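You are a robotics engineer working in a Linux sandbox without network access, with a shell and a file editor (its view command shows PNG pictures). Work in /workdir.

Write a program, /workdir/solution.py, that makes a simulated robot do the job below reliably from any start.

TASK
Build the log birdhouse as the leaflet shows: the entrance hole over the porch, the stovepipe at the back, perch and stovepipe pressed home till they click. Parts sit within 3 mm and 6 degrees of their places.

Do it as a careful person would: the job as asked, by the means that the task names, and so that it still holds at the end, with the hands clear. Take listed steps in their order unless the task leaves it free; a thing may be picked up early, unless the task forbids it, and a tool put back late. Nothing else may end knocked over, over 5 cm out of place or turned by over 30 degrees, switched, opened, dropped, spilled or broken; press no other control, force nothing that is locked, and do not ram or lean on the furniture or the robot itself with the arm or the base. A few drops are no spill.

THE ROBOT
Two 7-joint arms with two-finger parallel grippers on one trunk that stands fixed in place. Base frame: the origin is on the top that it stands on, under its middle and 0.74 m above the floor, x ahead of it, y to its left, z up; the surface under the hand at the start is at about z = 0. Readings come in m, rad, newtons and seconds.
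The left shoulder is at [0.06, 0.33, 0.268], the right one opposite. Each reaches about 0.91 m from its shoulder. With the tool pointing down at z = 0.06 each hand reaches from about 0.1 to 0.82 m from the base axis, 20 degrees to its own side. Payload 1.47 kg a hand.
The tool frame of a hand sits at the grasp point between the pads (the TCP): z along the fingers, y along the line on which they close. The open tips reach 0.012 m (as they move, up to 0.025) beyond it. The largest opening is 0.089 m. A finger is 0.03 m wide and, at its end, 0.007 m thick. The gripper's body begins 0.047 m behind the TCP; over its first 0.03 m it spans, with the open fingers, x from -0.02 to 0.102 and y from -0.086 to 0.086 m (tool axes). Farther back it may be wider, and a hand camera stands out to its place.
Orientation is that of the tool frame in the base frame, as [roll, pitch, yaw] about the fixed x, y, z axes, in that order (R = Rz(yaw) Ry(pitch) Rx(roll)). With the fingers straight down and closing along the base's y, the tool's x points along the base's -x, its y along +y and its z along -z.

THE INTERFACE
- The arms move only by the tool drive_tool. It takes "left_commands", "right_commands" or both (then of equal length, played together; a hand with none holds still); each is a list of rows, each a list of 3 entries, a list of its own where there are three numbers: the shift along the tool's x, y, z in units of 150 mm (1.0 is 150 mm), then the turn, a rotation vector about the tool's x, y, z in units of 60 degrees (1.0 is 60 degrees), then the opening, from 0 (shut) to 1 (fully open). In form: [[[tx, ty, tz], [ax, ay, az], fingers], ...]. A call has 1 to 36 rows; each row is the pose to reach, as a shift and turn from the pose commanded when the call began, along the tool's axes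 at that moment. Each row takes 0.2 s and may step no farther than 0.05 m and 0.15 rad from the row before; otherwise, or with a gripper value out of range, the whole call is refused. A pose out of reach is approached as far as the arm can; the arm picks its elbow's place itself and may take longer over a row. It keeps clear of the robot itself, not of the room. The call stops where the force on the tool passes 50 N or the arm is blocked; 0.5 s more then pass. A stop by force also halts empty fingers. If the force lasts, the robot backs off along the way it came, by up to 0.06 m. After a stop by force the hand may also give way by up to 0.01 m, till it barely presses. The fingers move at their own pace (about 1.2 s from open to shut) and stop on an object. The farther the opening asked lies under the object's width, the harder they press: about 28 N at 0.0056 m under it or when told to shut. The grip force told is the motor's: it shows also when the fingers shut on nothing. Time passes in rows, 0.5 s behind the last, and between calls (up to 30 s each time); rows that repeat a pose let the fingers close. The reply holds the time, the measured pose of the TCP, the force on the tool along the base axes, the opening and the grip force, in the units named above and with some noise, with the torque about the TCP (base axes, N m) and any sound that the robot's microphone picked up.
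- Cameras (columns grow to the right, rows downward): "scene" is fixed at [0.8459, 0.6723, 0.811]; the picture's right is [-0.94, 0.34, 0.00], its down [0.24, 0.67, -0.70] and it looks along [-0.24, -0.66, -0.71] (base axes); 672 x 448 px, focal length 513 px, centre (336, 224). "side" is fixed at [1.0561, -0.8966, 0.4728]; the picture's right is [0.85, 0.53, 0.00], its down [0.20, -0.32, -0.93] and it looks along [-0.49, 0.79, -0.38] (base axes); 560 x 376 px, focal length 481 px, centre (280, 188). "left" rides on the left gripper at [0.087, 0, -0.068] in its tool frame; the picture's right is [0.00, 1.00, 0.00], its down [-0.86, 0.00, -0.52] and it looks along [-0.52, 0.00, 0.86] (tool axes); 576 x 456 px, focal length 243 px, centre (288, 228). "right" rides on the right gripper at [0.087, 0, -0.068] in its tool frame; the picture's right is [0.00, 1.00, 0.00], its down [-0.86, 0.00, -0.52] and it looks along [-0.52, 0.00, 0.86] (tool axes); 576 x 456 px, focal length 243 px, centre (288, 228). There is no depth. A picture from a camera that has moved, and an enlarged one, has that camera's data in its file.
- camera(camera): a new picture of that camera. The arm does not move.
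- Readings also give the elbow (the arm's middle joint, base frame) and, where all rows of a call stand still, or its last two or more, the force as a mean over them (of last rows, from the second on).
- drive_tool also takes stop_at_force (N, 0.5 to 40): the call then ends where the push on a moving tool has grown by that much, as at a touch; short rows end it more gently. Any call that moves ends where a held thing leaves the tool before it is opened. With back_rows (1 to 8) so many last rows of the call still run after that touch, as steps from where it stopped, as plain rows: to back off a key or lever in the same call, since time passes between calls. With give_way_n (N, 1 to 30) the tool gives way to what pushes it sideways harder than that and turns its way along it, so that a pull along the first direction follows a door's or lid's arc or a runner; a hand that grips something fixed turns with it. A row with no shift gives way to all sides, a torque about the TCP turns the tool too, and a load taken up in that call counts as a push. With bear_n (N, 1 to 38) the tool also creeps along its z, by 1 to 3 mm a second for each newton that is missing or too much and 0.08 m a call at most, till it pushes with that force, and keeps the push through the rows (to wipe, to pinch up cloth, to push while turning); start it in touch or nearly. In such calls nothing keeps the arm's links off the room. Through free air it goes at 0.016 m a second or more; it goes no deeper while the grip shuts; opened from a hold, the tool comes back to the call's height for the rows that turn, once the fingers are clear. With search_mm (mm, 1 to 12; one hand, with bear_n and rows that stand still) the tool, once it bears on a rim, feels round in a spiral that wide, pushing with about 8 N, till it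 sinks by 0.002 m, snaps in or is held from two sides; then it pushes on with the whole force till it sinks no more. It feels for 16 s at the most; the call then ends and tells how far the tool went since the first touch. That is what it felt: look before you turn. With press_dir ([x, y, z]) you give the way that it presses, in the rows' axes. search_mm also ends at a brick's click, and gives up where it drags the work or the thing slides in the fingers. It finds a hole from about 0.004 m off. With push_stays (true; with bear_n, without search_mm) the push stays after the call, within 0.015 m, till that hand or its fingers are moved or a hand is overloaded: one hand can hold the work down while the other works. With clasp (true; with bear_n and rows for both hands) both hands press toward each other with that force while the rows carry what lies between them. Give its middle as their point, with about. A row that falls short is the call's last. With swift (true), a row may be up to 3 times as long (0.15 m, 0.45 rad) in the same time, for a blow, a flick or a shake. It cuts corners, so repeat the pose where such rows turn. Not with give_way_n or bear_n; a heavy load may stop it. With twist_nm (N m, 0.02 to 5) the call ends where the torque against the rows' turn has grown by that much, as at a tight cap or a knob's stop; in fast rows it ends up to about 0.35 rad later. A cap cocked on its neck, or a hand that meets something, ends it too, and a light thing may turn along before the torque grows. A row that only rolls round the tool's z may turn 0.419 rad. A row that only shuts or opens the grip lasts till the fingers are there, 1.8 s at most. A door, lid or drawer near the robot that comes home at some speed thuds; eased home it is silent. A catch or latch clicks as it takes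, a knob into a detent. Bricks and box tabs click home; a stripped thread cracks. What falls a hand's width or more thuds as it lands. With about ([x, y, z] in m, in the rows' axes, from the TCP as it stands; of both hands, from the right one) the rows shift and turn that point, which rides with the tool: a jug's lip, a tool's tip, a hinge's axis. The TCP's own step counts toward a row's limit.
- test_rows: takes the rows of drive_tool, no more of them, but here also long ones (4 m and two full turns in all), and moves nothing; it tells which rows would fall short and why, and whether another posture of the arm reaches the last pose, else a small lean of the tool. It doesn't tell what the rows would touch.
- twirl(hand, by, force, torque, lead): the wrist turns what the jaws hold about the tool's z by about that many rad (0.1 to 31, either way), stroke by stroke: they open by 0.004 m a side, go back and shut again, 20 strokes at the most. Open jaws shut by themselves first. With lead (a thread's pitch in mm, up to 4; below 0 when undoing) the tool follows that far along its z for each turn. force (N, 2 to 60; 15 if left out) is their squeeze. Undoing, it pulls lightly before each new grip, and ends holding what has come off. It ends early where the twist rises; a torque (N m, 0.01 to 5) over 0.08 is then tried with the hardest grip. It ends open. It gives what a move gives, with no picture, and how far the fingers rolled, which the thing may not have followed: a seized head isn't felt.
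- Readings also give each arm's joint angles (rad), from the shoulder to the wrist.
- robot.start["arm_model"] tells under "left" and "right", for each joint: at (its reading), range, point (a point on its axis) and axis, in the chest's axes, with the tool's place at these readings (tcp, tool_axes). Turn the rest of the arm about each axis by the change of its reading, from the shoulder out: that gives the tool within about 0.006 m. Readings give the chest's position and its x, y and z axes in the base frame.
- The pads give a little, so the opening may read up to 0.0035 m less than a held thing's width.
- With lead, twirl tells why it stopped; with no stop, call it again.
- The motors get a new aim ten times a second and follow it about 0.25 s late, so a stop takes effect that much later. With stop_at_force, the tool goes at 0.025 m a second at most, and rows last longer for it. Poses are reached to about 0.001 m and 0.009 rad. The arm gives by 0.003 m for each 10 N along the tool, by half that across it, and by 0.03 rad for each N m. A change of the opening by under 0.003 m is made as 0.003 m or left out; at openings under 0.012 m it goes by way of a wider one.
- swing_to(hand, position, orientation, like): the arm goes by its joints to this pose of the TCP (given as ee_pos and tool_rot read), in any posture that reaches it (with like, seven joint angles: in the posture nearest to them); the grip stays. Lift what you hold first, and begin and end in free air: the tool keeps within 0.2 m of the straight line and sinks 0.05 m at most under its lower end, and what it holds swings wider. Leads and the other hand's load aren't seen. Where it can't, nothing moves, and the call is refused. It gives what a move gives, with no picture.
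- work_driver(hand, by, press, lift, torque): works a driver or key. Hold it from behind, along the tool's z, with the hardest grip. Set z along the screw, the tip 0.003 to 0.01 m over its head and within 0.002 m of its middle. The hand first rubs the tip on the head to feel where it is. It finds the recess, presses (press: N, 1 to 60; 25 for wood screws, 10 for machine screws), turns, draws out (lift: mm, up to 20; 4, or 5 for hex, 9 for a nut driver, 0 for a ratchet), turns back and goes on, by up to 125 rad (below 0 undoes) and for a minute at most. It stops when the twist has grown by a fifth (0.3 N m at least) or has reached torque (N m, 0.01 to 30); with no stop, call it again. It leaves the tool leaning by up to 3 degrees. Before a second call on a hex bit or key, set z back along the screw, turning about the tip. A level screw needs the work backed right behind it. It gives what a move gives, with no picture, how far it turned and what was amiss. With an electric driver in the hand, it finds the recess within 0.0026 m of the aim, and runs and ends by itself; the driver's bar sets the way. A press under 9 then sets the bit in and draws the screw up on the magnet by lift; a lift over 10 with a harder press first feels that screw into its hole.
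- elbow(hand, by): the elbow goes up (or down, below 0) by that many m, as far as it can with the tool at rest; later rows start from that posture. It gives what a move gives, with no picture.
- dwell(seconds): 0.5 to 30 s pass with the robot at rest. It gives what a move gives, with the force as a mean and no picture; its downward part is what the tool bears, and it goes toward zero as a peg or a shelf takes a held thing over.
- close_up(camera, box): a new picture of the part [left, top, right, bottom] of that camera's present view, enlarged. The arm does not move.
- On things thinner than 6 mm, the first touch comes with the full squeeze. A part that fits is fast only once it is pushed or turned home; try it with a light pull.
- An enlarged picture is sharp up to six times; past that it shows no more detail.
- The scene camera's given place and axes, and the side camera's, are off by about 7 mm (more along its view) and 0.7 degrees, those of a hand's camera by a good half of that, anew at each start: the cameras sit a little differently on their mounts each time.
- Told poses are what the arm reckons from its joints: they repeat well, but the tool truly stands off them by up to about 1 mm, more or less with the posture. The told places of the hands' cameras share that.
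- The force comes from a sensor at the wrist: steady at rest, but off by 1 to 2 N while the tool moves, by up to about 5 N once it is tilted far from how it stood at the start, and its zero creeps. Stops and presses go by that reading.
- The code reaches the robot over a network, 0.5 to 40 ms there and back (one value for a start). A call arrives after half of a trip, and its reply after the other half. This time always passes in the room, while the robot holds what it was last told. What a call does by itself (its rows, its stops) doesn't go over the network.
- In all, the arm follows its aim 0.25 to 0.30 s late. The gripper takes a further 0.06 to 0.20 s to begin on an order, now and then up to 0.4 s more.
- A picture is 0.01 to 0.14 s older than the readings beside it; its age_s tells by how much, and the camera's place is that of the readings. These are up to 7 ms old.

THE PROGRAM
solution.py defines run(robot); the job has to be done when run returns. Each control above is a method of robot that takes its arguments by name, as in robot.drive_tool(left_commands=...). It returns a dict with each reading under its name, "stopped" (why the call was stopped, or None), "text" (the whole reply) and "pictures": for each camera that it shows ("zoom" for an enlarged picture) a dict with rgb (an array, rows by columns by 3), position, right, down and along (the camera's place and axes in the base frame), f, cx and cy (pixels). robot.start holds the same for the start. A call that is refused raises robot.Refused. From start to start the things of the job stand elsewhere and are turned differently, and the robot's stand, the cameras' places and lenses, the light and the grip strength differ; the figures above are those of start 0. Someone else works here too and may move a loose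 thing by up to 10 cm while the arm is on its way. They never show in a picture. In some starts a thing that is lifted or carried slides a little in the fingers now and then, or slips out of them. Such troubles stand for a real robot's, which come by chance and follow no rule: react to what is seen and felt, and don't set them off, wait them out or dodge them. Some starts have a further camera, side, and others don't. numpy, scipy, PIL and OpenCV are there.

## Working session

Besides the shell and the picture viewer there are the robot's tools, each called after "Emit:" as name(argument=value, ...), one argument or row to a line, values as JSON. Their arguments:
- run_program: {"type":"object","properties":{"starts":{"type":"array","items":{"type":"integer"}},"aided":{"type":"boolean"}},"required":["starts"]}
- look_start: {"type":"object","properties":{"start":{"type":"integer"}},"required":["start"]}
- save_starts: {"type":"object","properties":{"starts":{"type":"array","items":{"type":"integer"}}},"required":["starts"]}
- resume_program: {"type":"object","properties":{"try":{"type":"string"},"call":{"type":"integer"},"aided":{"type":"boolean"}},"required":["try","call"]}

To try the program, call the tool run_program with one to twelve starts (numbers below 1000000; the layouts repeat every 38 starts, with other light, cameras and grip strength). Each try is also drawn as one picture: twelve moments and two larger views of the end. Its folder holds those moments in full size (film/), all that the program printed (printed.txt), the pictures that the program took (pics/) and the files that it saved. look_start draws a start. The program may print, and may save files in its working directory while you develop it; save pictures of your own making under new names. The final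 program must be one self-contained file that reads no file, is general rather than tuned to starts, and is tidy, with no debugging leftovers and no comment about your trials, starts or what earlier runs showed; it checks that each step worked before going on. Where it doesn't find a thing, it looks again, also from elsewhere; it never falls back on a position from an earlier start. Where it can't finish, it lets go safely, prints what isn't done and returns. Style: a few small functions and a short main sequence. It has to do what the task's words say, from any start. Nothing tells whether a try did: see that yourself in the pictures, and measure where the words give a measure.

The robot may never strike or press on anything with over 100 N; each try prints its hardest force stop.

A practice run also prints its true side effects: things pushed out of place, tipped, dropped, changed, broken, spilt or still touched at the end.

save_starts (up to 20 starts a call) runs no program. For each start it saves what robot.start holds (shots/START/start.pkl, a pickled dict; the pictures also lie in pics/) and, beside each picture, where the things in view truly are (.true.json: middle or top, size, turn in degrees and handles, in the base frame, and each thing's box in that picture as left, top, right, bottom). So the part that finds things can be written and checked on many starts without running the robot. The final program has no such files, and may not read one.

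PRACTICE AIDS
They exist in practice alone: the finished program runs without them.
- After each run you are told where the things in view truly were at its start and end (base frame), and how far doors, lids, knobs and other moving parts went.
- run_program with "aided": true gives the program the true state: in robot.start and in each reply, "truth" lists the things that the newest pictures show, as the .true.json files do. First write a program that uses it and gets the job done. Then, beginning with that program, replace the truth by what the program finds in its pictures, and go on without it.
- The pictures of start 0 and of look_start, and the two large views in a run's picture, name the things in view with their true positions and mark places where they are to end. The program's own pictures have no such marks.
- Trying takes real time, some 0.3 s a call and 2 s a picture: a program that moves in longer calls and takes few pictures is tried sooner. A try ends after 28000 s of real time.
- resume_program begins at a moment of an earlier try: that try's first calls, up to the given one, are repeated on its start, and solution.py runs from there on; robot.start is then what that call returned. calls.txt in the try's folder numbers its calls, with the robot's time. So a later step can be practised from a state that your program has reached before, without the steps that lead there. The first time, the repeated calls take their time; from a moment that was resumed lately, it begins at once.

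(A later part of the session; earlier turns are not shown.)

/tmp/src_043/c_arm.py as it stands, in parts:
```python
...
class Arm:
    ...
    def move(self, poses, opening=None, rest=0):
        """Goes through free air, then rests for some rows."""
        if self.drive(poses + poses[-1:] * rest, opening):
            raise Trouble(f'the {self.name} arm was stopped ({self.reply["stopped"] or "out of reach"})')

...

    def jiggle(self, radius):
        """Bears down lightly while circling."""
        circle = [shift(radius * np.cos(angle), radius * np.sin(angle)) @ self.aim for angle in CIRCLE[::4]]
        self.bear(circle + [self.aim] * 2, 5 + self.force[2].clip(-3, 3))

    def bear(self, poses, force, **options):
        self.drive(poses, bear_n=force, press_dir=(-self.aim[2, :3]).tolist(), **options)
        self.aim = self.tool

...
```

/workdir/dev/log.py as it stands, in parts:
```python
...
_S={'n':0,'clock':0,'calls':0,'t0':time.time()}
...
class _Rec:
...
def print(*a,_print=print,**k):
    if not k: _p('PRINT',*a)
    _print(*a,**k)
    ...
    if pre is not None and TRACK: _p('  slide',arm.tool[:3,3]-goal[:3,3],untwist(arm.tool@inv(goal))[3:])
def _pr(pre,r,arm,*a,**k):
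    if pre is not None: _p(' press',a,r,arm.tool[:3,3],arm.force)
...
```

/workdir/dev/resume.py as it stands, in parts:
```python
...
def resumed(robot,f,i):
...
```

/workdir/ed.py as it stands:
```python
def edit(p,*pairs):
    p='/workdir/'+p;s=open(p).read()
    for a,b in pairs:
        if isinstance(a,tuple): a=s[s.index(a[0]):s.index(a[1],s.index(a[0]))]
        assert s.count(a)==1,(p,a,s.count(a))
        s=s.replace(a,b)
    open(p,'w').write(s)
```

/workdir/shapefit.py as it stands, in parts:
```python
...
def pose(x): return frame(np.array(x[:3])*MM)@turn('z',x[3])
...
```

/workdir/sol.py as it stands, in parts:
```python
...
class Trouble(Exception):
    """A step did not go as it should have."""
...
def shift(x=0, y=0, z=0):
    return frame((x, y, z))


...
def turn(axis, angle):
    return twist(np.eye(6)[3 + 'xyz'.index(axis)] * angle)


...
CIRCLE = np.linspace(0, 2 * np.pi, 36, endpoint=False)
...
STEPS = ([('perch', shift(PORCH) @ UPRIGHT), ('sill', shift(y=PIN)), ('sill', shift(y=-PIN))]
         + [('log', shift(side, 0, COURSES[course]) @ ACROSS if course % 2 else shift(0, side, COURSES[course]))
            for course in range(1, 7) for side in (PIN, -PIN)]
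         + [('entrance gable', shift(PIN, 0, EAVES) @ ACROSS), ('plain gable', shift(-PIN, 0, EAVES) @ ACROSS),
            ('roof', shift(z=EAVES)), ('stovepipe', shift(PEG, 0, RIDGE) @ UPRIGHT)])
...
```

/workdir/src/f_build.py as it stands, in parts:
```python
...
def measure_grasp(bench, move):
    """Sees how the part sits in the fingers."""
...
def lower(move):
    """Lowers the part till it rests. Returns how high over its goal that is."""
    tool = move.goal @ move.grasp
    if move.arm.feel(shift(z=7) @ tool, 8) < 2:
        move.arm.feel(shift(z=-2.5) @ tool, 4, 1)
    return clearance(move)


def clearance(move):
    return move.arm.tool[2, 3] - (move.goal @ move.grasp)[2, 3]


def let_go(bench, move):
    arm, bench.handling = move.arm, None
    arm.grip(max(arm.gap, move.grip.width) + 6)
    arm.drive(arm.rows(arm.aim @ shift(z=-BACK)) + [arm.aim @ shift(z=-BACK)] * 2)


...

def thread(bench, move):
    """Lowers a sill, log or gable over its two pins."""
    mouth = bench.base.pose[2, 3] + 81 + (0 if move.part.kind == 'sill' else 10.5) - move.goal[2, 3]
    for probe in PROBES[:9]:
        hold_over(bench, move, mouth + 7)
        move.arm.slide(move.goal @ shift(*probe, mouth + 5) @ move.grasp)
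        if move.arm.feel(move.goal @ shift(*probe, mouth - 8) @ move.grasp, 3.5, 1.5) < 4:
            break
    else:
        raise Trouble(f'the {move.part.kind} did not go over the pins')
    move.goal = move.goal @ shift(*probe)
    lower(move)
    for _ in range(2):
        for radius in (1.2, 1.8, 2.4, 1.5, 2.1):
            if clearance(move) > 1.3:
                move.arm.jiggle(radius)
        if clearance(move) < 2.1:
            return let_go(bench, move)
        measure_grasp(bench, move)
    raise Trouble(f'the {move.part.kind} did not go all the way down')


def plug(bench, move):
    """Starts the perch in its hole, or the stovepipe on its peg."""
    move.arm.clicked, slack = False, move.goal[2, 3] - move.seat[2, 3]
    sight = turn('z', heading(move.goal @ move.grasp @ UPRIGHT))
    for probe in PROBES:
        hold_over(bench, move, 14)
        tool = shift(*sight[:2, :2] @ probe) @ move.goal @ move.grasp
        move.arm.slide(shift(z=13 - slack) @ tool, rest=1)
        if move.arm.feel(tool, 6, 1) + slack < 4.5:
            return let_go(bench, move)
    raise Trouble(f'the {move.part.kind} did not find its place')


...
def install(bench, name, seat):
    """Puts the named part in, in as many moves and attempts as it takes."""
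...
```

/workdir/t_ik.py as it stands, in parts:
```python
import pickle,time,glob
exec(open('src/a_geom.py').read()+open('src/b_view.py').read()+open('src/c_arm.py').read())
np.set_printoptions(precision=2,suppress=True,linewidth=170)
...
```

```bash
cd /workdir && sed -n 255,335p runs/043_start49/log.txt | cut -c1-150 | grep -v " bed"; echo; grep -n "did not go all" runs/04[2-6]*/log.txt
```

```text
 493  718s  feel (3.5, 1.5) short 0.0 [-0.2 -0.4 -0.4] F [ 0.8 -0.4 -0.1]
 494  719s  feel (8,) short 0.0 [-0.5  0.5 -0.3] F [ 1.1 -0.3  0.1]
 495  722s  feel (4, 1) short 3.1 [-0.6 -1.   2.8] F [-0.2 -0.3  0.9]
 498  724s  seat [-0.5  0.8  0.2 -0.3  0.8 -0.3] sup 0.87
 498  724s STEP plain gable
 498  724s FETCH gable left w10 cost 0.3 at [465.1 144.   19.4] to [416.7 -51.2  97.3] tilt 0/0 G [ 0.   0.  60.8] open 20 real 1315
 501  728s  refine gable True sup 0.94 [ 0.5  0.   0.3  0.  -0.  -0.1] z 19.8 roll 0
 503  729s  refine gable True sup 0.93 [-0.4  0.1 -0.  -0.   0.  -0.1] z 19.7 roll -0
 504  732s  feel (6,) short 0.0 [-0.  -0.3  0.1] F [-0.2 -0.5  0.3]
 505  733s  feel (4, 1) short 0.0 [-0.  -0.8 -0.7] F [-0.1 -0.2  0.4]
 508  736s  inhand None gap 10.1 sup 0.98 slip [-0.3  0.1 -0.1  0.1  0.1  0.1] vs goal [-194.9   47.6  -66.    -0.1   -0.2   90.1]
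 508  736s  fetched None gap 10.1 q3 -0.05
 512  741s  inhand None gap 10.1 sup 0.97 slip [ 0.1 -0.   0.1  0.  -0.2  0.1] vs goal [ 0.2  0.2 89.2  0.  -0.2  0. ]
 514  743s  inhand None gap 10.1 sup 0.93 slip [ 0.1 -0.  -0.1  0.   0.   0. ] vs goal [-0.1 -0.2 21.   0.  -0.2  0. ]
 517  747s  feel (3.5, 1.5) short 0.0 [0.4 0.  0.5] F [-0.4 -0.2 -0.2]
 518  748s  feel (8,) short 0.0 [ 0.4 -0.1 -0.2] F [-0.5 -0.3  0. ]
 519  750s  feel (4, 1) short 7.5 [ 0.2 -0.7  7.5] F [-0.1  0.1  0.8]
 520  753s  press (1.2,) None [416.9 -52.2 162.8] [-0.6  0.4  4.6]
 521  756s  press (1.8,) None [417.2 -53.1 162.7] [-0.2 -0.1  5.5]
 522  758s  press (2.4,) None [417.2 -53.1 162.6] [-0.5 -0.1  5.4]
 523  761s  press (1.5,) None [417.2 -52.9 162.4] [ 0.  -0.3  5.3]
 524  764s  press (2.1,) None [417.4 -53.  162.4] [-1.8  1.6  6.5]
 525  764s  inhand None gap 10.1 sup 0.88 slip [-0.2 -0.1  0.1 -0.1 -0.1  0. ] vs goal [ 1.4  0.9  4.6  0.1 -0.3  0. ]
 526  767s  press (1.2,) None [417.6 -52.8 162.5] [-2.2  2.5  8.3]
 527  770s  press (1.8,) None [417.4 -52.7 162.5] [ 0.2 -0.1  5.1]
 528  773s  press (2.4,) None [417.6 -52.6 162.5] [0.  0.3 5.3]
 529  776s  press (1.5,) None [417.7 -52.5 162.4] [-1.1  2.   6.4]
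 530  778s  press (2.1,) None [417.8 -52.7 162.5] [-1.6  2.   6.6]
 531  778s  inhand None gap 10.1 sup 0.87 slip [ 0.3 -0.   0.1 -0.  -0.2 -0. ] vs goal [ 1.5  0.8  4.2  0.  -0.4 -0. ]
 531  778s PRINT plain gable: the gable did not go all the way down
 535  790s  feel (8,) short 0.0 [-0.2  0.1 -0.1] F [-0.1 -0.3 -0.4]
 536  793s  feel (4, 1) short 2.2 [-0.  -0.1  2.2] F [-0.3 -0.2  0.3]
 538  795s FETCH gable left w10 cost 0.2 at [480.   89.8  19.4] to [416.7 -51.2  97.3] tilt 0/0 G [ 0.   0.  60.8] open 20 real 1749
 542  798s  refine gable True sup 0.97 [ 0.5  0.1  0.2  0.1  0.  -0.1] z 19.7 roll -0
 543  800s  feel (6,) short 0.0 [-0.6  0.3 -0.1] F [-0.2 -0.5  0. ]
 544  802s  feel (4, 1) short 0.0 [-0.4 -0.1 -0.2] F [-0.3 -0.4  0.1]
 547  805s  inhand None gap 10.1 sup 0.97 slip [ 0.4 -0.1 -0.2 -0.1 -0.1 -0.1] vs goal [-141.2   63.5  -65.9    0.1    0.2   89.8]
 547  805s  fetched None gap 10.1 q3 0.00
 551  810s  inhand None gap 10.1 sup 0.93 slip [ 0.2  0.   0.  -0.  -0.3  0. ] vs goal [ 0.3  0.  89.1  0.1 -0.4  0.1]
 553  812s  inhand None gap 10.1 sup 0.95 slip [ 0.1  0.  -0.1 -0.   0.   0. ] vs goal [-0.5 -0.7 20.9 -0.2 -0.1  0.1]
 556  816s  feel (3.5, 1.5) short 0.0 [ 0.2 -0.8 -0.2] F [-0.8 -0.5 -0.2]
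 557  817s  feel (8,) short 0.0 [ 0.4 -0.2 -0.2] F [-1.5 -0.9 -0.5]
 558  819s  feel (4, 1) short 7.4 [ 0.2 -0.4  7.4] F [-0.9 -0.5  0.2]
 559  822s  press (1.2,) None [417.2 -52.4 163.1] [-1.2 -0.9  3. ]
 560  824s  press (1.8,) None [417.4 -52.6 163. ] [-2.7  0.8  6.5]
 561  827s  press (2.4,) None [417.4 -52.5 162.9] [-1.8 -0.2  4.6]
 562  830s  press (1.5,) None [417.4 -52.3 162.7] [-2.4  0.5  6.2]
 563  833s  press (2.1,) None [417.5 -52.1 162.8] [-2.6  0.7  6.3]
 564  833s  inhand None gap 10.1 sup 0.91 slip [ 0.6 -0.  -2.1  0.  -3.  -0. ] vs goal [ 2.2  0.8  2.1  0.1 -3.3 -0.1]
 565  836s  press (1.2,) None [417.5 -52.3 162.4] [-2.5  0.6  6.3]
 566  839s  press (1.8,) None [417.6 -52.5 162.4] [-2.8  0.8  6.4]
 567  841s  press (2.4,) None [417.6 -52.5 162.3] [-2.7  0.4  6.5]
 568  844s  press (1.5,) None [417.5 -52.4 162. ] [-2.7  0.1  6.2]
 569  847s  press (2.1,) None [417.6 -52.5 162. ] [-2.4  1.6  6.4]
 572  850s  seat [-0.4 -0.5 -0.  -0.2  1.2  0. ] sup 0.82
 572  850s STEP roof
 580  860s  refine roof True sup 0.93 [ 0.1 -1.3  0.9 -0.5 -0.  -0. ] z 3.9 roll -4
 580  860s FETCH roof left w16 cost 0.6 at [417.6 350.1   3.9] to [464.7 -51.3  97.3] tilt 4/0 G [ 0.   0.  99.9] open 26 real 2168
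 583  866s  refine roof True sup 0.93 [-0.1  0.7 -0.4  0.4  0.2  0. ] z 3.5 roll -3
 584  868s  feel (6,) short 0.0 [-0.8  0.6  0.1] F [-0.2 -0.7  0.3]
 585  869s  feel (4, 1) short 0.0 [ 0.1 -0.2  0.1] F [-0.2 -0.6  0.3]
 588  872s  inhand None gap 16.0 sup 0.94 slip [-0.2  0.3  0.4  0.2  0.1  0. ] vs goal [-48.7 401.2 -80.9  -2.4  -3.  103.7]
 588  872s  fetched None gap 16.0 q3 -0.48
 593  879s  inhand None gap 16.0 sup 0.87 slip [-0.3 -0.1  0.  -0.   0.2  0. ] vs goal [-0.7 -0.3 82.8 -0.1  0.2  0. ]
 595  881s  inhand None gap 16.0 sup 0.90 slip [ 0.1  0.  -0.1  0.  -0.2 -0. ] vs goal [ 0.1  0.5 19.4 -0.   0.1 -0. ]
 597  884s  feel (8,) short 0.0 [-0.5 -0.3 -0.5] F [-0.6 -0.7 -0.4]
 598  887s  feel (4, 1) short 3.2 [-0.1 -1.   3. ] F [-0.4 -1.   0.9]
 601  889s  seat [ 0.2 -1.8 -0.9 -0.2  0.  -0.1] sup 0.89
 601  889s STEP stovepipe
 601  889s DETOUR stovepipe left w36 cost 12.7 at [630.3 101.2  15.4] to [560.  180.   15.4] tilt 7/7 G [18.1 -6.  21.1] open 46.2 real 2399
 606  925s  refine stovepipe True sup 0.98 [-0.   1.3 -0.  -0.  -0.  -0.9] z 15.4 roll 0
 607  928s  feel (6,) short 0.0 [ 0.6  0.3 -0.2] F [ 0.2 -0.3  0.1]

runs/042_start17/log.txt:272: 495  706s PRINT log: the log did not go all the way down
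runs/043_start49/log.txt:288: 531  778s PRINT plain gable: the gable did not go all the way down
runs/045_start44/log.txt:372: 682 1102s PRINT log: the log did not go all the way down
runs/045_start44/log.txt:465: 865 1378s PRINT entrance gable: the gable did not go all the way down
runs/045_start47/log.txt:92: 256  440s PRINT sill: the sill did not go all the way down
runs/045_start47/log.txt:123: 297  512s PRINT sill: the sill did not go all the way down
runs/045_start47/log.txt:180: 392  661s PRINT sill: the sill did not go all the way down
runs/045_start47/log.txt:210: 436  739s PRINT sill: the sill did not go all the way down
runs/045_start47/log.txt:241: 477  812s PRINT sill: the sill did not go all the way down
runs/045_start48/log.txt:184: 355  589s PRINT log: the log did not go all the way down
runs/045_start48/log.txt:214: 394  659s PRINT log: the log did not go all the way down
runs/045_start48/log.txt:244: 433  734s PRINT log: the log did not go all the way down
runs/045_start48/log.txt:274: 472  808s PRINT log: the log did not go all the way down
runs/045_start48/log.txt:318: 534  920s PRINT log: the log did not go all the way down
runs/046_start47/log.txt:512: 994 1578s PRINT plain gable: the gable did not go all the way down
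```

```bash
cd /workdir && for x in "042_start17 272" "045_start44 372" "045_start44 465" "046_start47 512"; do set -- $x; echo "== $1"; sed -n "$(($2-24)),$2p" runs/$1/log.txt | cut -c1-135 | grep -v " bed"; grep "FETCH" <(head -$2 runs/$1/log.txt) | tail -1 | cut -c1-150; done
```

```text
== 042_start17
 468  659s  feel (4, 1) short 0.0 [-0.8 -0.1  0.3] F [-0.5 -0.8  0. ]
 471  662s  inhand None gap 22.0 sup 0.95 slip [-0.3 -0.2 -0.9  0.  -0.   0.1] vs goal [378.1  30.2 -45.4   0.    0.1 178.5]
 471  662s  fetched None gap 22.0 q3 -0.80
 476  668s  inhand None gap 22.0 sup 0.85 slip [-0.1 -0.1 -0.  -1.1  0.2  0.1] vs goal [-0.6  0.1 51.1 -1.2  0.2  0. ]
 478  670s  inhand None gap 22.0 sup 0.84 slip [ 0.1  0.  -0.1  0.5 -0.1 -0. ] vs goal [-0.2 -0.4 44.   0.7 -0.  -0. ]
 481  674s  feel (3.5, 1.5) short 0.0 [ 0.1  0.1 -0.3] F [-0.2  0.   0.3]
 482  677s  feel (8,) short 0.0 [1.1 0.4 0.4] F [-0.7 -1.  -0.5]
 483  678s  feel (4, 1) short 7.7 [1.  0.8 7.5] F [-0.9 -0.5  0.3]
 484  681s  press (1.2,) None [418.1 -53.3 102.4] [-2.  -0.1  5.6]
 485  684s  press (1.8,) None [418.2 -53.1 102.2] [-3.1 -0.1  7.8]
 486  687s  press (2.4,) None [418.2 -53.  102.2] [-3.1 -0.2  7.3]
 487  689s  press (1.5,) None [418.2 -53.  102.2] [-2.9 -0.6  7.2]
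 488  692s  press (2.1,) None [418.2 -52.9 102.1] [-3.1 -0.1  7. ]
 489  692s  inhand None gap 22.0 sup 0.87 slip [-0.  -0.  -0.   0.4 -0.1  0. ] vs goal [-0.7  1.2  4.1  0.7 -0.4  0.1]
 490  695s  press (1.2,) None [417.8 -53.4 101.7] [-3.2 -0.2  7.2]
 491  698s  press (1.8,) None [417.9 -53.6 101.5] [-3.1  0.   7.4]
 492  701s  press (2.4,) None [417.9 -53.6 101.5] [-3.2  0.   7.4]
 493  703s  press (1.5,) None [418.  -53.7 101.5] [-3.1 -0.2  7.7]
 494  706s  press (2.1,) None [417.9 -53.7 101.5] [-2.3 -1.5  7.6]
 495  706s  inhand None gap 22.0 sup 0.84 slip [-0.   0.  -0.   0.3 -0.1  0.1] vs goal [-0.7  1.3  3.9  1.1 -0.5  0.1]
 495  706s PRINT log: the log did not go all the way down
 459  646s FETCH log right w22 cost 1.3 at [ 448.  -425.5   19.6] to [416.7 -48.7  75. ] tilt 15/15 G [ 5.2  0.  21.5] open 32 real 1047
== 045_start44
 657 1059s  inhand None gap 22.8 sup 0.54 slip [ 0.3  0.1  0.2  1.7  0.1 -0.2] vs goal [ 0.5 -0.3 33.   1.6  0.1 -0. ]
 660 1063s  feel (3.5, 1.5) short 4.8 [0.2 1.2 4.6] F [-0.5  1.1  0. ]
 662 1064s  inhand None gap 22.4 sup 0.64 slip [-0.2  1.1  2.6 -0.7 -0.3  0.3] vs goal [-0.7  0.3 35.2 -0.8 -0.1  0.4]
 664 1066s  inhand None gap 22.4 sup 0.66 slip [ 0.2 -0.8 -1.8  2.2  1.4 -0.6] vs goal [ 0.6 -0.8 30.7  2.3  1.2 -0.6]
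 666 1068s  inhand None gap 22.4 sup 0.63 slip [-0.   0.1  0.1  0.5  0.2 -0. ] vs goal [ 0.6  0.7 33.2  0.5  0.3 -0. ]
 669 1072s  feel (3.5, 1.5) short 3.2 [-0.6 -0.4  3.1] F [-0.2  0.8 -0.8]
 670 1074s  feel (8,) short 7.3 [-0.6  0.6  7.3] F [-0.1  0.9  0.5]
 671 1077s  press (1.2,) None [469.3 -88.7 117.9] [-3.5  0.   6. ]
 672 1079s  press (1.8,) None [469.6 -88.6 117.7] [-1.9  1.   7.5]
 673 1082s  press (2.4,) None [469.3 -88.7 117.6] [-2.3  1.   7.1]
 674 1085s  press (1.5,) None [469.4 -88.7 117.6] [-2.5  0.8  7.6]
 675 1088s  press (2.1,) None [469.7 -88.6 117.5] [-2.8  0.4  9.2]
 676 1088s  inhand None gap 21.6 sup 0.77 slip [ 1.  -1.3 -3.6  2.5 -0.5  0.1] vs goal [ 1.2 -0.9 10.6  1.9 -0.6  0.4]
 677 1091s  press (1.2,) None [469.7 -88.7 117.7] [-1.2  0.   7.2]
 678 1094s  press (1.8,) None [469.7 -88.7 117.7] [-1.3 -0.2  7.5]
 679 1096s  press (2.4,) None [469.7 -88.8 117.6] [-3.   0.3  9.3]
 680 1099s  press (1.5,) None [469.7 -88.8 117.6] [-1.2 -0.1  7.2]
 681 1102s  press (2.1,) None [469.7 -88.8 117.6] [-1.1  0.   7.2]
 682 1102s  inhand None gap 21.6 sup 0.82 slip [-0.   0.1 -0.   3.2 -0.  -0. ] vs goal [ 1.2 -0.8 10.4  5.  -0.7  0.4]
 682 1102s PRINT log: the log did not go all the way down
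 639 1036s FETCH log right w22 cost 4.6 at [ 520.5 -167.8   19.7] to [465.2 -98.9  85.9] tilt 21/33 G [ 5.2 11.8 20.9] open 32 real 1539
== 045_start44
 839 1334s  feel (4, 1) short 0.0 [-0.2  0.6  0.3] F [-0.1  0.4 -0.7]
 842 1336s  inhand None gap 10.0 sup 1.00 slip [ 0.4 -0.1 -0.4 -0.  -0.4 -0.1] vs goal [277.5 -47.3 -65.3   0.5  -0.2 150.2]
 842 1336s  fetched None gap 10.0 q3 -0.29
 846 1342s  inhand None gap 10.0 sup 0.93 slip [-0.1 -0.  -0.1 -0.   0.1 -0. ] vs goal [ 0.1  0.1 28.8  0.2  0.4  0.3]
 848 1343s  inhand None gap 10.0 sup 0.89 slip [-0.3 -0.  -0.  -0.   0.2 -0. ] vs goal [-0.7  0.  21.1 -0.3  0.3 -0.2]
 851 1348s  feel (3.5, 1.5) short 0.0 [ 0.  -0.2 -0.2] F [-0.1  0.2 -1.3]
 852 1349s  feel (8,) short 0.0 [ 0.2  0.2 -0.4] F [ 0.   0.4 -1.5]
 853 1350s  feel (4, 1) short 7.9 [ 0.5 -0.1  7.8] F [-0.3  0.6 -0.1]
 854 1353s  press (1.2,) None [514.4 -51.1 164. ] [-0.5  1.3  3.1]
 855 1356s  press (1.8,) None [514.9 -51.4 163.9] [-1.   2.2  6.2]
 856 1359s  press (2.4,) None [514.9 -51.5 164. ] [-0.1  0.9  5.7]
 857 1362s  press (1.5,) None [515.1 -51.6 164. ] [-1.3  2.7  7.7]
 858 1364s  press (2.1,) None [514.8 -51.6 164. ] [0.1 1.  5.3]
 859 1364s  inhand None gap 10.0 sup 0.91 slip [ 0.2  0.1 -0.   0.1 -0.1 -0. ] vs goal [-0.1 -1.7  5.4 -0.2 -0.1 -0.2]
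 860 1367s  press (1.2,) None [515.5 -51.1 163.6] [-2.1  3.4  7.7]
 861 1370s  press (1.8,) None [515.6 -51.2 163.5] [-1.6  3.3  7.7]
 862 1373s  press (2.4,) None [515.4 -51.2 163.5] [-0.2  1.6  5.2]
 863 1376s  press (1.5,) None [515.4 -51.1 163.4] [-0.3  1.8  6.6]
 864 1378s  press (2.1,) None [515.6 -51.2 163.2] [-0.6  2.1  6.8]
 865 1378s  inhand None gap 10.0 sup 0.90 slip [-0.4  0.   0.1  0.1  0.4  0. ] vs goal [-0.7 -1.9  4.6  0.   0.6 -0.2]
 865 1378s PRINT entrance gable: the gable did not go all the way down
 832 1325s FETCH gable left w10 cost 0.3 at [562.3 225.7  19.6] to [513.5 -51.1  97.3] tilt 0/0 G [-0.  -0.  60.8] open 20 real 2206
== 046_start47
 968 1534s  feel (4, 1) short 0.0 [-0.   0.2 -0.4] F [-0.2 -0.6 -1. ]
 971 1537s  inhand None gap 10.0 sup 0.92 slip [-0.2  0.3  0.   0.2  0.1 -0. ] vs goal [186.8  -1.5 -65.8   0.   -0.   75.5]
 971 1537s  fetched None gap 10.0 q3 0.04
 975 1542s  inhand None gap 10.0 sup 0.89 slip [-3.3 -0.1 -3.  -0.  -1.3 -0. ] vs goal [-3.7  0.4 69.1  0.1 -1.4 -0.1]
 977 1543s  inhand None gap 10.0 sup 0.89 slip [-0.1 -0.  -0.1  0.   0.1 -0. ] vs goal [ 0.9 -0.3 21.7 -0.   0.2 -0.1]
 980 1548s  feel (3.5, 1.5) short 0.0 [ 0.3 -1.5  0.9] F [ 0.4 -1.7 -0.8]
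 981 1549s  feel (8,) short 0.0 [ 0.2 -1.5  0.1] F [ 0.5 -1.5 -0.9]
 982 1550s  feel (4, 1) short 9.4 [ 0.3 -1.8  9.2] F [ 0.1 -1.3 -0.8]
 983 1553s  press (1.2,) None [417.6 -46.2 167.3] [-0.5 -2.1  3.1]
 984 1556s  press (1.8,) None [417.7 -48.1 165.3] [-0.9 -2.1  6.9]
 985 1559s  press (2.4,) None [417.7 -47.9 165.2] [-0.9 -2.   6.4]
 986 1562s  press (1.5,) None [417.7 -47.7 165.2] [-0.9 -2.   6.5]
 987 1564s  press (2.1,) None [417.7 -47.8 165.1] [-1.  -1.9  6.6]
 988 1564s  inhand None gap 10.0 sup 0.85 slip [ 0.4  0.1 -0.3  0.1 -0.1 -0. ] vs goal [-2.7 -0.9  3.5 -0.1 -0.1 -0.2]
 989 1567s  press (1.2,) None [417.9 -47.4 164.7] [-1.  -2.1  6.5]
 990 1570s  press (1.8,) None [417.9 -47.4 164.7] [-1.  -1.6  6.6]
 991 1573s  press (2.4,) None [417.8 -47.5 164.7] [-1.1 -1.6  6.8]
 992 1576s  press (1.5,) None [417.9 -47.4 164.7] [-1.2 -2.   6.5]
 993 1578s  press (2.1,) None [417.9 -47.4 164.7] [-1.5 -2.1  6.5]
 994 1578s  inhand None gap 10.0 sup 0.86 slip [ 0.2  0.  -0.2  0.   0.   0. ] vs goal [-2.6 -1.   3.2 -0.1  0.1 -0.2]
 994 1578s PRINT plain gable: the gable did not go all the way down
 961 1507s FETCH gable left w10 cost 0.3 at [418.2 137.8  19.6] to [416.9 -49.1  97.3] tilt 0/0 G [-0.  -0.  60.8] open 20 real 2102
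```

```bash
cd /workdir && cp -r src /tmp/src_046 && python3 - <<'E'
from ed import edit
edit('src/c_arm.py',(('    def jiggle(self, radius):','    def bear(self'),'''    def jiggle(self, middle, radius):
        """Bears down lightly while circling round a pose."""
        circle = [shift(radius * np.cos(angle), radius * np.sin(angle)) @ middle for angle in CIRCLE[::3]]
        self.bear(circle + [middle] * 2, 5 + self.force[2].clip(-3, 3) * (self.force[2] < 3))

'''))
E
grep -n -A8 "def jiggle" src/c_arm.py; cat ed.py; cat dev/resume.py dev/x8.py; ls runs/043_start49/*.pkl; grep -n "^49[5-9]\|^ *49[5-9]" runs/043_start49/calls.txt
```

```text
128:    def jiggle(self, middle, radius):
129-        """Bears down lightly while circling round a pose."""
130-        circle = [shift(radius * np.cos(angle), radius * np.sin(angle)) @ middle for angle in CIRCLE[::3]]
131-        self.bear(circle + [middle] * 2, 5 + self.force[2].clip(-3, 3) * (self.force[2] < 3))
132-
133-    def bear(self, poses, force, **options):
134-        self.drive(poses, bear_n=force, press_dir=(-self.aim[2, :3]).tolist(), **options)
135-        self.aim = self.tool
136-
def edit(p,*pairs):
    p='/workdir/'+p;s=open(p).read()
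    for a,b in pairs:
        if isinstance(a,tuple): a=s[s.index(a[0]):s.index(a[1],s.index(a[0]))]
        assert s.count(a)==1,(p,a,s.count(a))
        s=s.replace(a,b)
    open(p,'w').write(s)
import pickle
np.set_printoptions(precision=1,suppress=True,linewidth=170)
def resumed(robot,f,i):
    s=pickle.load(open('/workdir/'+f,'rb'));now=robot.start
    class Rb:
        start=pickle.load(open(f'/workdir/shots/{i%38}/start.pkl','rb'));Refused=robot.Refused
    b=Bench(Rb);b.fixed=[Part(k,p) for k,p in s['fixed']];b.base=b.fixed[0];b.floor=ground(b.base)
    for k,p,pl in s['parts']:
        q=Part(k,p);q.placed=pl;b.parts.append(q)
    for a in b.arms:
        a.robot=robot
        a.leaflet_top=carry(b.fixed[1].pose,b.fixed[1].shape[0][0][2:4]);a.lens,a.offset,a.board_colour=s['arms'][a.name][:3]
        a.read(now);a.aim=a.tool;a.opening=a.gap
    b.working=next((a for a in b.arms if a.name==s['working']),None)
    return b
def shot(robot,point,name,half=110,cam='scene'):
    p=robot.camera(camera=cam)['pictures'][cam] if cam not in shot.c else shot.c[cam];shot.c[cam]=p
    d=np.array(point)/1000-p['position'];z=d@p['along'];u,v=p['cx']+p['f']*(d@p['right'])/z,p['cy']+p['f']*(d@p['down'])/z;h=half/1000/z*p['f']
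    q=robot.close_up(camera=cam,box=[int(u-h*1.5),int(v-h),int(u+h*1.5),int(v+h)])['pictures']['zoom']
    cv2.imwrite(name+'.jpg',np.ascontiguousarray(q['rgb'][...,::-1]))
shot.c={}
def run(robot):
    R=_Rec(robot);b=resumed(R,'runs/040_start0/state0067.pkl',0);_S['bench']=b;_S['views']=[]
    f=Arm.feel
    def feel(arm,*a):
        r=f(arm,*a);shot(R,(705,0,10),'s%03d'%_S['calls'],50,'side');return r
    Arm.feel=feel
    try: rake(b,max((p for p in b.parts if p.kind=='sill'),key=lambda p:p.pose[0,3]))
    except Trouble as e: print(e)
    print('leant',_S.get('leant',0))
runs/043_start49/state0068.pkl
runs/043_start49/state0102.pkl
runs/043_start49/state0128.pkl
runs/043_start49/state0153.pkl
runs/043_start49/state0182.pkl
runs/043_start49/state0208.pkl
runs/043_start49/state0233.pkl
runs/043_start49/state0258.pkl
runs/043_start49/state0283.pkl
runs/043_start49/state0308.pkl
runs/043_start49/state0333.pkl
runs/043_start49/state0357.pkl
runs/043_start49/state0384.pkl
runs/043_start49/state0409.pkl
runs/043_start49/state0435.pkl
runs/043_start49/state0459.pkl
runs/043_start49/state0498.pkl
runs/043_start49/state0572.pkl
runs/043_start49/state0601.pkl
495:495 721.5 s drive_tool
496:496 722.5 s drive_tool
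497:497 723.6 s drive_tool
498:498 723.7 s camera
499:499 726.6 s swing_to
```

```bash
cd /workdir && python3 - <<'E'
from ed import edit
edit('src/c_arm.py',(('    def jiggle(self, middle, radius):','    def bear(self'),'''    def jiggle(self, middle, radius, force):
        """Bears down while circling round a pose."""
        circle = [shift(radius * np.cos(angle), radius * np.sin(angle)) @ middle for angle in CIRCLE[::3]]
        self.bear(circle + [middle] * 2, force)

'''))
edit('src/f_build.py',(('''    move.goal = move.goal @ shift(*probe)
    lower(move)''','def plug('),'''    move.goal = move.goal @ shift(*probe)
    if not (bed_in(bench, move) or bed_in(bench, move)):
        raise Trouble(f'the {move.part.kind} did not go all the way down')
    let_go(bench, move)


'''),('def thread(bench, move):','''def bed_in(bench, move):
    """Lowers a part down the pins, and jiggles it till the notches mesh. Returns whether they do."""
    lower(move)
    force = 4.5 + move.arm.force[2].clip(-3, 3)
    for radius, yaw in ((1.2, 0), (1.8, 0), (2.4, 0), (1.6, 0.8), (1.6, -0.8)):
        if clearance(move) > 1.3:
            move.arm.jiggle(move.goal @ shift(z=clearance(move)) @ turn('z', yaw) @ move.grasp, radius, force)
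    if clearance(move) > 2.1:
        measure_grasp(bench, move)
    return clearance(move) < 2.1


def thread(bench, move):'''))
E
sed -i "s/def _pr(pre,r,arm,\*a,\*\*k):/def _pr(pre,r,arm,*a,**k):\n    a=[round(float(x),1) for x in a if np.ndim(x)==0]/" dev/log.py
cat > dev/x9.py <<'E'
def run(robot):
    R=_Rec(robot);b=resumed(R,'runs/043_start49/state0498.pkl',49);_S['bench']=b;_S['views']=[];b.searched=True
    try: install(b,*STEPS[-3])
    except Trouble as e: print(e)
    print('leant',_S.get('leant',0))
E
python3 build.py log resume x9; grep -n -A16 "^def thread" src/f_build.py
```

```text
293:def thread(bench, move):
294-    """Lowers a sill, log or gable over its two pins."""
295-    mouth = bench.base.pose[2, 3] + 81 + (0 if move.part.kind == 'sill' else 10.5) - move.goal[2, 3]
296-    for probe in PROBES[:9]:
297-        hold_over(bench, move, mouth + 7)
298-        move.arm.slide(move.goal @ shift(*probe, mouth + 5) @ move.grasp)
299-        if move.arm.feel(move.goal @ shift(*probe, mouth - 8) @ move.grasp, 3.5, 1.5) < 4:
300-            break
301-    else:
302-        raise Trouble(f'the {move.part.kind} did not go over the pins')
303-    move.goal = move.goal @ shift(*probe)
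304-    if not (bed_in(bench, move) or bed_in(bench, move)):
305-        raise Trouble(f'the {move.part.kind} did not go all the way down')
306-    let_go(bench, move)
307-
308-
309-def plug(bench, move):
```

Emit:
resume_program(
  try="043_start49",
  call=498,
)

```text
start 49: the program ran to its end; ended at 773 s after 32 calls; force stops 0; side effects: none; picture: runs/047_start49/film.png
truly, at the start (base frame, m): split sill log middle [0.698, -0.092, 0.014], turned 94.0 degrees; split sill log middle [0.634, -0.05, 0.014], turned 90.0 degrees; notched log middle [0.67, -0.25, 0.02], turned 90.0 degrees; notched log middle [0.67, -0.42, 0.02], turned 90.0 degrees; notched log middle [0.624, -0.243, 0.02], turned 95.0 degrees; notched log middle [0.616, -0.42, 0.02], turned 90.0 degrees; notched log middle [0.562, -0.25, 0.02], turned 90.0 degrees; notched log middle [0.562, -0.42, 0.02], turned 90.0 degrees; notched log middle [0.508, -0.25, 0.02], turned 90.0 degrees; notched log middle [0.508, -0.42, 0.02], turned 90.0 degrees; notched log middle [0.454, -0.25, 0.02], turned 90.0 degrees; notched log middle [0.454, -0.42, 0.02], turned 90.0 degrees; notched log middle [0.338, -0.136, 0.011], turned 92.0 degrees; notched log middle [0.4, -0.42, 0.02], turned 90.0 degrees; entrance gable middle [0.465, 0.085, 0.049], turned 180.0 degrees; plain gable middle [0.465, 0.145, 0.049], turned 180.0 degrees
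truly, at the end (base frame, m): split sill log middle [0.466, -0.002, 0.026], turned 0.0 degrees; split sill log middle [0.465, -0.098, 0.026], turned 180.0 degrees; notched log middle [0.417, -0.05, 0.054], turned -90.0 degrees; notched log middle [0.464, -0.098, 0.087], turned -180.0 degrees; notched log middle [0.513, -0.05, 0.054], turned -90.0 degrees; notched log middle [0.465, -0.002, 0.087], turned 180.0 degrees; notched log middle [0.464, -0.098, 0.043], turned 0.0 degrees; notched log middle [0.513, -0.051, 0.076], turned -90.0 degrees; notched log middle [0.466, -0.001, 0.043], turned 0.0 degrees; notched log middle [0.464, -0.098, 0.065], turned 180.0 degrees; notched log middle [0.417, -0.05, 0.032], turned 90.0 degrees; notched log middle [0.465, -0.002, 0.065], turned 180.0 degrees; notched log middle [0.513, -0.05, 0.032], turned 90.0 degrees; notched log middle [0.416, -0.049, 0.076], turned -90.0 degrees; entrance gable middle [0.512, -0.051, 0.127], turned 90.0 degrees; plain gable middle [0.416, -0.049, 0.127], turned 90.0 degrees
leant 0
```

```bash
cd /workdir && cut -c1-140 runs/047_start49/log.txt | grep -v " bed" | tail -24
```

```text
   0    0s STEP plain gable
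   0    0s FETCH gable left w10 cost 0.3 at [465.1 144.   19.4] to [416.7 -51.2  97.3] tilt 0/0 G [ 0.   0.  60.8] open 20 real 824
   3  728s  refine gable sup 0.96 [ 0.5  0.2  0.3  0.   0.  -0.1] z 19.8 roll 0
   5  730s  refine gable sup 0.95 [-0.2 -0.1 -0.1  0.   0.   0. ] z 19.7 roll 0
   6  732s  feel (6,) short 0.0 [-0.6 -0.9  0.2] F [-0.3 -0.2  0.1]
   7  734s  feel (4, 1) short 0.0 [ 0.  -0.4 -0.1] F [-0.1 -0.2  0.1]
  10  737s  inhand None gap 10.1 sup 0.97 slip [-0.1  0.1 -0.5  0.1  0.5  0.1] vs goal [-195.1   48.3  -65.5   -0.1    0.5   90. ]
  10  737s  fetched None gap 10.1 q3 -0.05
  14  742s  inhand None gap 10.1 sup 0.96 slip [ 0.  -0.  -0.1 -0.  -0.1  0. ] vs goal [ 0.3 -0.  89.3 -0.1 -0.4  0.3]
  16  743s  inhand None gap 10.1 sup 0.92 slip [ 0.1 -0.  -0.1 -0.  -0.1  0. ] vs goal [-0.7 -0.5 21.3 -0.2  0.2 -0.2]
  19  748s  feel (3.5, 1.5) short 0.0 [-0.   0.   0.1] F [-0.9 -0.6  0.2]
  20  749s  feel (8,) short 0.0 [-0.1  0.5 -0.2] F [-0.9 -0.3 -0.3]
  21  751s  feel (4, 1) short 7.7 [ 0.1 -0.3  7.7] F [-0.5 -0.4  0.7]
  22  754s  press [1.2, 5.2] None [417.1 -51.5 163.9] [-0.4 -0.5  3. ]
  23  758s  press [1.8, 5.2] None [417.4 -50.9 163.8] [-0.6 -0.2  3.4]
  24  761s  press [2.4, 5.2] None [417.  -50.9 163.6] [-0.1 -1.2  3.9]
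  25  764s  press [1.6, 5.2] None [416.5 -50.3 163.6] [-0.8 -0.6  3.5]
  26  768s  press [1.6, 5.2] None [416.8 -50.8 163.7] [ 0.3 -1.3  2.9]
  27  768s  inhand None gap 10.1 sup 0.86 slip [ 0.2 -0.  -0.  -0.  -0.2  0. ] vs goal [-0.2  0.6  5.2  0.1  0.1 -0.3]
  28  769s  feel (8,) short 0.0 [-0.8  1.  -2.7] F [ 1.5 -1.5 -0.8]
  29  771s  feel (4, 1) short 3.3 [-0.7  0.7  3.2] F [ 0.1 -0.4  0.5]
  32  773s  seat [ 0.3  1.1  0.3 -0.1  0.6 -0.4] sup 0.89
  32  773s PRINT leant 0
```

```bash
cd /workdir && python3 - <<'E'
from ed import edit
edit('src/f_build.py',('((1.2, 0), (1.8, 0), (2.4, 0), (1.6, 0.8), (1.6, -0.8))','((1.3, 0), (2, 0), (2.7, 0), (2, 0.8), (2, -0.8))'),
('force = 4.5 + move','force = 5.5 + move'),('if not (bed_in(bench, move) or bed_in(bench, move)):','if not any(bed_in(bench, move) for _ in range(3)):'))
E
awk 'length>120' src/*.py; cat dev/drop.py; python3 build.py log drop; cat src/b_zzfind.py
```

```text
# practice only: lets parts fall on purpose to exercise the recovery
import zlib
open('/workdir/dev/drop.py').read()
_D={'rng':None,'count':Counter(),'truth':{},'shots':[]}
RATE={'perch':.7,'sill':.45,'log':.22,'gable':.45,'roof':.3,'stovepipe':.7}
_travel=Bench.travel
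def _trav(b,arm,goal,move=None,opening=None):
    if move and _D['rng'] is None: _D['rng']=np.random.default_rng(zlib.crc32(b.base.pose.tobytes()))
    rng=_D['rng']
    if move and move.seat is not None and b.handling is move and not getattr(move,'rolled',0):
        move.rolled=1;k=move.part.kind;key=(k,move.seat[:3,3].round().tobytes())
        if rng.random()<RATE[k] and not _D['count'][key]:
            _D['count'][key]+=1
            d=goal[:3,3]-arm.aim[:3,3];L=norm(d[:2])
            f=1-rng.uniform(0,min(1,130/L)) if rng.random()<.55 else rng.uniform(.15,1)
            f=max(0,f-12/L)
            mid=arm.aim@twist(untwist(inv(arm.aim)@goal)*f);mid[2,3]=max(goal[2,3],arm.aim[2,3]+60)
            _travel(b,arm,mid,move)
            u=np.r_[d[:2]/L,0]
            arm.drive([shift(*u*s)@arm.aim for s in(6,12,18)]+[shift(*u*18)@arm.aim]*4,arm.gap+22);arm.grip(0)
            _p('INJECT',k,(arm.aim@inv(move.grasp))[:3,3],'f %.2f'%f)
            raise Trouble('injected')
    return _travel(b,arm,goal,move,opening)
Bench.travel=_trav
_pic0=Arm.picture
def _pict(arm):
    cam=arm.robot.camera
    class R:
        def __getattr__(s,k): return getattr(rob,k)
        def camera(s,**kw):
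            r=cam(**kw)
            for t in r.get('truth') or []: _D['truth'][t['name'],tuple(t['centre'])]=t
            return r
    rob=arm.robot;arm.robot=R()
    try: v=_pic0(arm)
    finally: arm.robot=rob
    _D['shots'].append(v);_D['shots']=_D['shots'][-60:];return v
Arm.picture=_pict
def _centre(p): 
    s=part_skin(p.kind,9);return carry(p.pose,((s.max(0)+s.min(0))/2)[None])[0]
_fm0=Bench.find_missing
def _fmiss(b,views=()):
    if len(views): return _fm0(b,views)
    _D['truth'],_D['shots']={},[]
    state=dict(base=b.base.pose,fixed=[(p.kind,p.pose) for p in b.fixed],parts=[(p.kind,p.pose,p.placed) for p in b.parts],working=None,
            arms={x.name:(x.lens,x.offset,x.board_colour,x.aim,x.opening,x.gap) for x in b.arms},views=[],lost=[(p.kind,p.pose) for p in b.lost])
    n=_S['calls'];old=list(b.parts)
    _fm0(b)
    T=list(_D['truth'].values())
    odd=[t for t in T if min([norm(_centre(p)-np.multiply(t['centre'],1000)) for p in old if p in b.parts and p.kind in t['name']]+[99])>4]
    state.update(truth=odd,found=[(p.kind,p.pose) for p in b.parts if p not in old],shots=[(v.arm.name,v.told,v.gap,v.focus,v.centre,cv2.imencode('.png',v.rgb.astype(np.uint8))[1]) for v in _D['shots']])
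    pickle.dump(state,open('case%04d.pkl'%n,'wb'))
    _p('CASE',n,'views',len(_D['shots']),'truth',[(t['name'][-9:],*(np.multiply(t['centre'],1000)).round().astype(int).tolist(),t['yaw'],t['tilt']) for t in odd],
       'found',[(p.kind,*_centre(p).round().astype(int).tolist(),round(heading(p.pose)),round(np.degrees(np.arccos(np.clip(p.pose[2,2],-1,1))))) for p in b.parts if p not in old])
Bench.find_missing=_fmiss
def _rum(pre,r,kind,views,known,floor,middle):
    if pre is not None: _p('RUMMAGE',kind,middle,r and (r.pose[:3,3],'%.2f'%support(r.shape,r.pose,best_views(views,r.pose[:3,3]))))
_wrap(_G,'rummage',_rum)


# How far each part may be from its first guess, along and about its own axes, and the ways that it may lie.
SPREAD = {'base': (6, 6, 4, 0.7, 0.7, 3), 'leaflet': (4, 4, 0.1, 0.1, 0.1, 3), 'roof': (6, 6, 5, 3, 3, 5),
          'gable': (5, 5, 4, 2, 2, 5), 'log': (5, 5, 5, 15, 3, 5), 'sill': (5, 5, 4, 10, 3, 5),
          'perch': (5, 5, 4, 0.01, 3, 8), 'stovepipe': (5, 5, 4, 0.01, 5, 15)}
LIES = {'base': [shift(z=z) for z in range(-21, 22, 7)],
        'log': [turn('x', roll) for roll in (0, 45, 90, -45)], 'roof': [np.eye(4), turn('z', 180)],
        'gable': [shift(y=y) for y in (-5, 0, 5)], 'perch': [turn('y', -2.7)],
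        'stovepipe': [shift(16) @ turn('z', yaw) @ turn('y', -7.4) @ shift(-16) for yaw in (0, 180)],
        'fallen gable': [shift(y=y) @ turn('z', 90) @ turn('x', roll) for roll in (95, 65) for y in (0, 12, -12)]}
NUDGES = [shift(), shift(7), shift(-7), turn('z', 7), turn('z', -7), shift(y=5), shift(y=-5)]


def fit(look, guess, views):
    """The part's pose near the guess that agrees best with the views."""
    kind = look.split()[-1]
    poses = [align(SHAPES[kind], guess @ lie, views, SPREAD[kind]) for lie in LIES.get(look, [np.eye(4)])]
    return max(poses, key=lambda pose: evidence(SHAPES[kind], pose, views))


def footprint(part):
    return cv2.convexHull(np.float32(carry(part.pose, np.concatenate([corners for corners, _ in part.shape]))[:, :2]))


def overlaps(part, others):
    own = footprint(part)
    return any(cv2.intersectConvexConvex(own, its)[0] > 0.35 * min(cv2.contourArea(own), cv2.contourArea(its))
               for its in map(footprint, others))


def best_views(views, point, count=4):
    """The nearest views that show the point."""
    showing = [view for view in views if view.shows(point[None], 30)[0]]
    return sorted(showing, key=lambda view: norm(view.camera[:3, 3] - point))[:count]


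def overlooks(view, point):
    return view.camera[2, 3] - point[2] > 0.68 * norm(view.camera[:3, 3] - point)


def search(kinds, views, known, area=TABLE):
    """Parts of the listed kinds that lie flat and clear of the known ones, as far as the views show them."""
    for view in views:
        view.cover(known)
    trials, found, kinds = [], [], list(kinds)
    for look, kind in [(look, look.split()[-1]) for look in PATCHES if look.split()[-1] in kinds]:
        fresh = ((likeness, guess) for likeness, guess in spots(look, views, area)
                 if any(overlooks(view, guess[:3, 3]) for view in best_views(views, guess[:3, 3]))
                 and not overlaps(Part(kind, guess @ LIES.get(look, [np.eye(4)])[0]), known))
        for rank, (likeness, guess) in enumerate(itertools.islice(fresh, kinds.count(kind) + 14)):
            near = best_views(views, guess[:3, 3])
            for nudge in NUDGES if rank < kinds.count(kind) + 2 else NUDGES[:1]:
                pose = fit(look, guess @ nudge, near)
                trials.append((likeness, support(SHAPES[kind], pose, near), Part(kind, pose)))
                if trials[-1][1] > 0.7:
                    break
    for _, agreement, part in sorted(trials, key=lambda trial: -trial[0] - trial[1]):
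        if part.kind in kinds and agreement > 0.55 and not overlaps(part, known + found):
            found.append(part)
            kinds.remove(part.kind)
    return found


def tumbles(look):
    """The ways in which a part may slope and roll when it rests on others."""
    slopes = both(12, 25, 38, 52) if look == 'log' else both(12, 25)
    rolls = [shift(z=5) @ turn('x', angle) @ shift(z=-5) for angle in range(0, 360, 60)]
    return [turn('x' if look == 'fallen gable' else 'y', slope) @ lie
            for slope in slopes for lie in (rolls if look == 'sill' else LIES[look])]


def rummage(kind, views, known, floor, middle):
    """A part of this kind near the middle, if the views show one; it may lie on the known ones or lean on them."""
    for view in views:
        view.cover(known)
    area, shape = [(value - 140, value + 140) for value in middle[:2]], SHAPES[kind]
    heap, spread = relief(known), np.multiply(SPREAD[kind], (1, 1, 1.5, 2, 2, 1))
    tops, bottom, trials = np.maximum(floor, heap), -widen(-floor, 9), []

    def attempt(guesses):
        for guess in guesses:
            near = best_views(views, guess[:3, 3])
            pose = align(shape, guess, near, spread, (8, 6, 4, 3, 2, 1.5))
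            points = carry(pose, part_skin(kind, 2.5))
            over, sunk = (points[:, 2] - tops[cells_of(points)]).min(), (bottom[cells_of(points)] - points[:, 2]).max()
            if over < 6 and sunk < 4 and not buried(kind, pose, heap):
                agreement = support(shape, pose, near) + 0.02 * dark_holes(shape, pose, near)
                trials.append((evidence(shape, pose, near), agreement, pose))
        return max(trials, key=lambda trial: trial[0], default=(0, 0, None))[1:]

    starts = [(likeness, guess, look) for look in PATCHES if look.split()[-1] == kind
              for lift in range(0, 100, 12) for likeness, guess in spots(look, views, area, lift)[:3]]
    agreement, pose = 0, None
    for rank, (_, guess, look) in enumerate(sorted(starts, key=lambda start: -start[0])[:14]):
        if agreement < 0.8 or rank < 3:
            agreement, pose = attempt(guess @ tumble for tumble in tumbles(look))
    if agreement > 0.45:
        agreement, pose = attempt([pose @ shift(x) for x in both(6, 12, 20, 30)])
    return Part(kind, pose) if agreement > 0.6 else None
```

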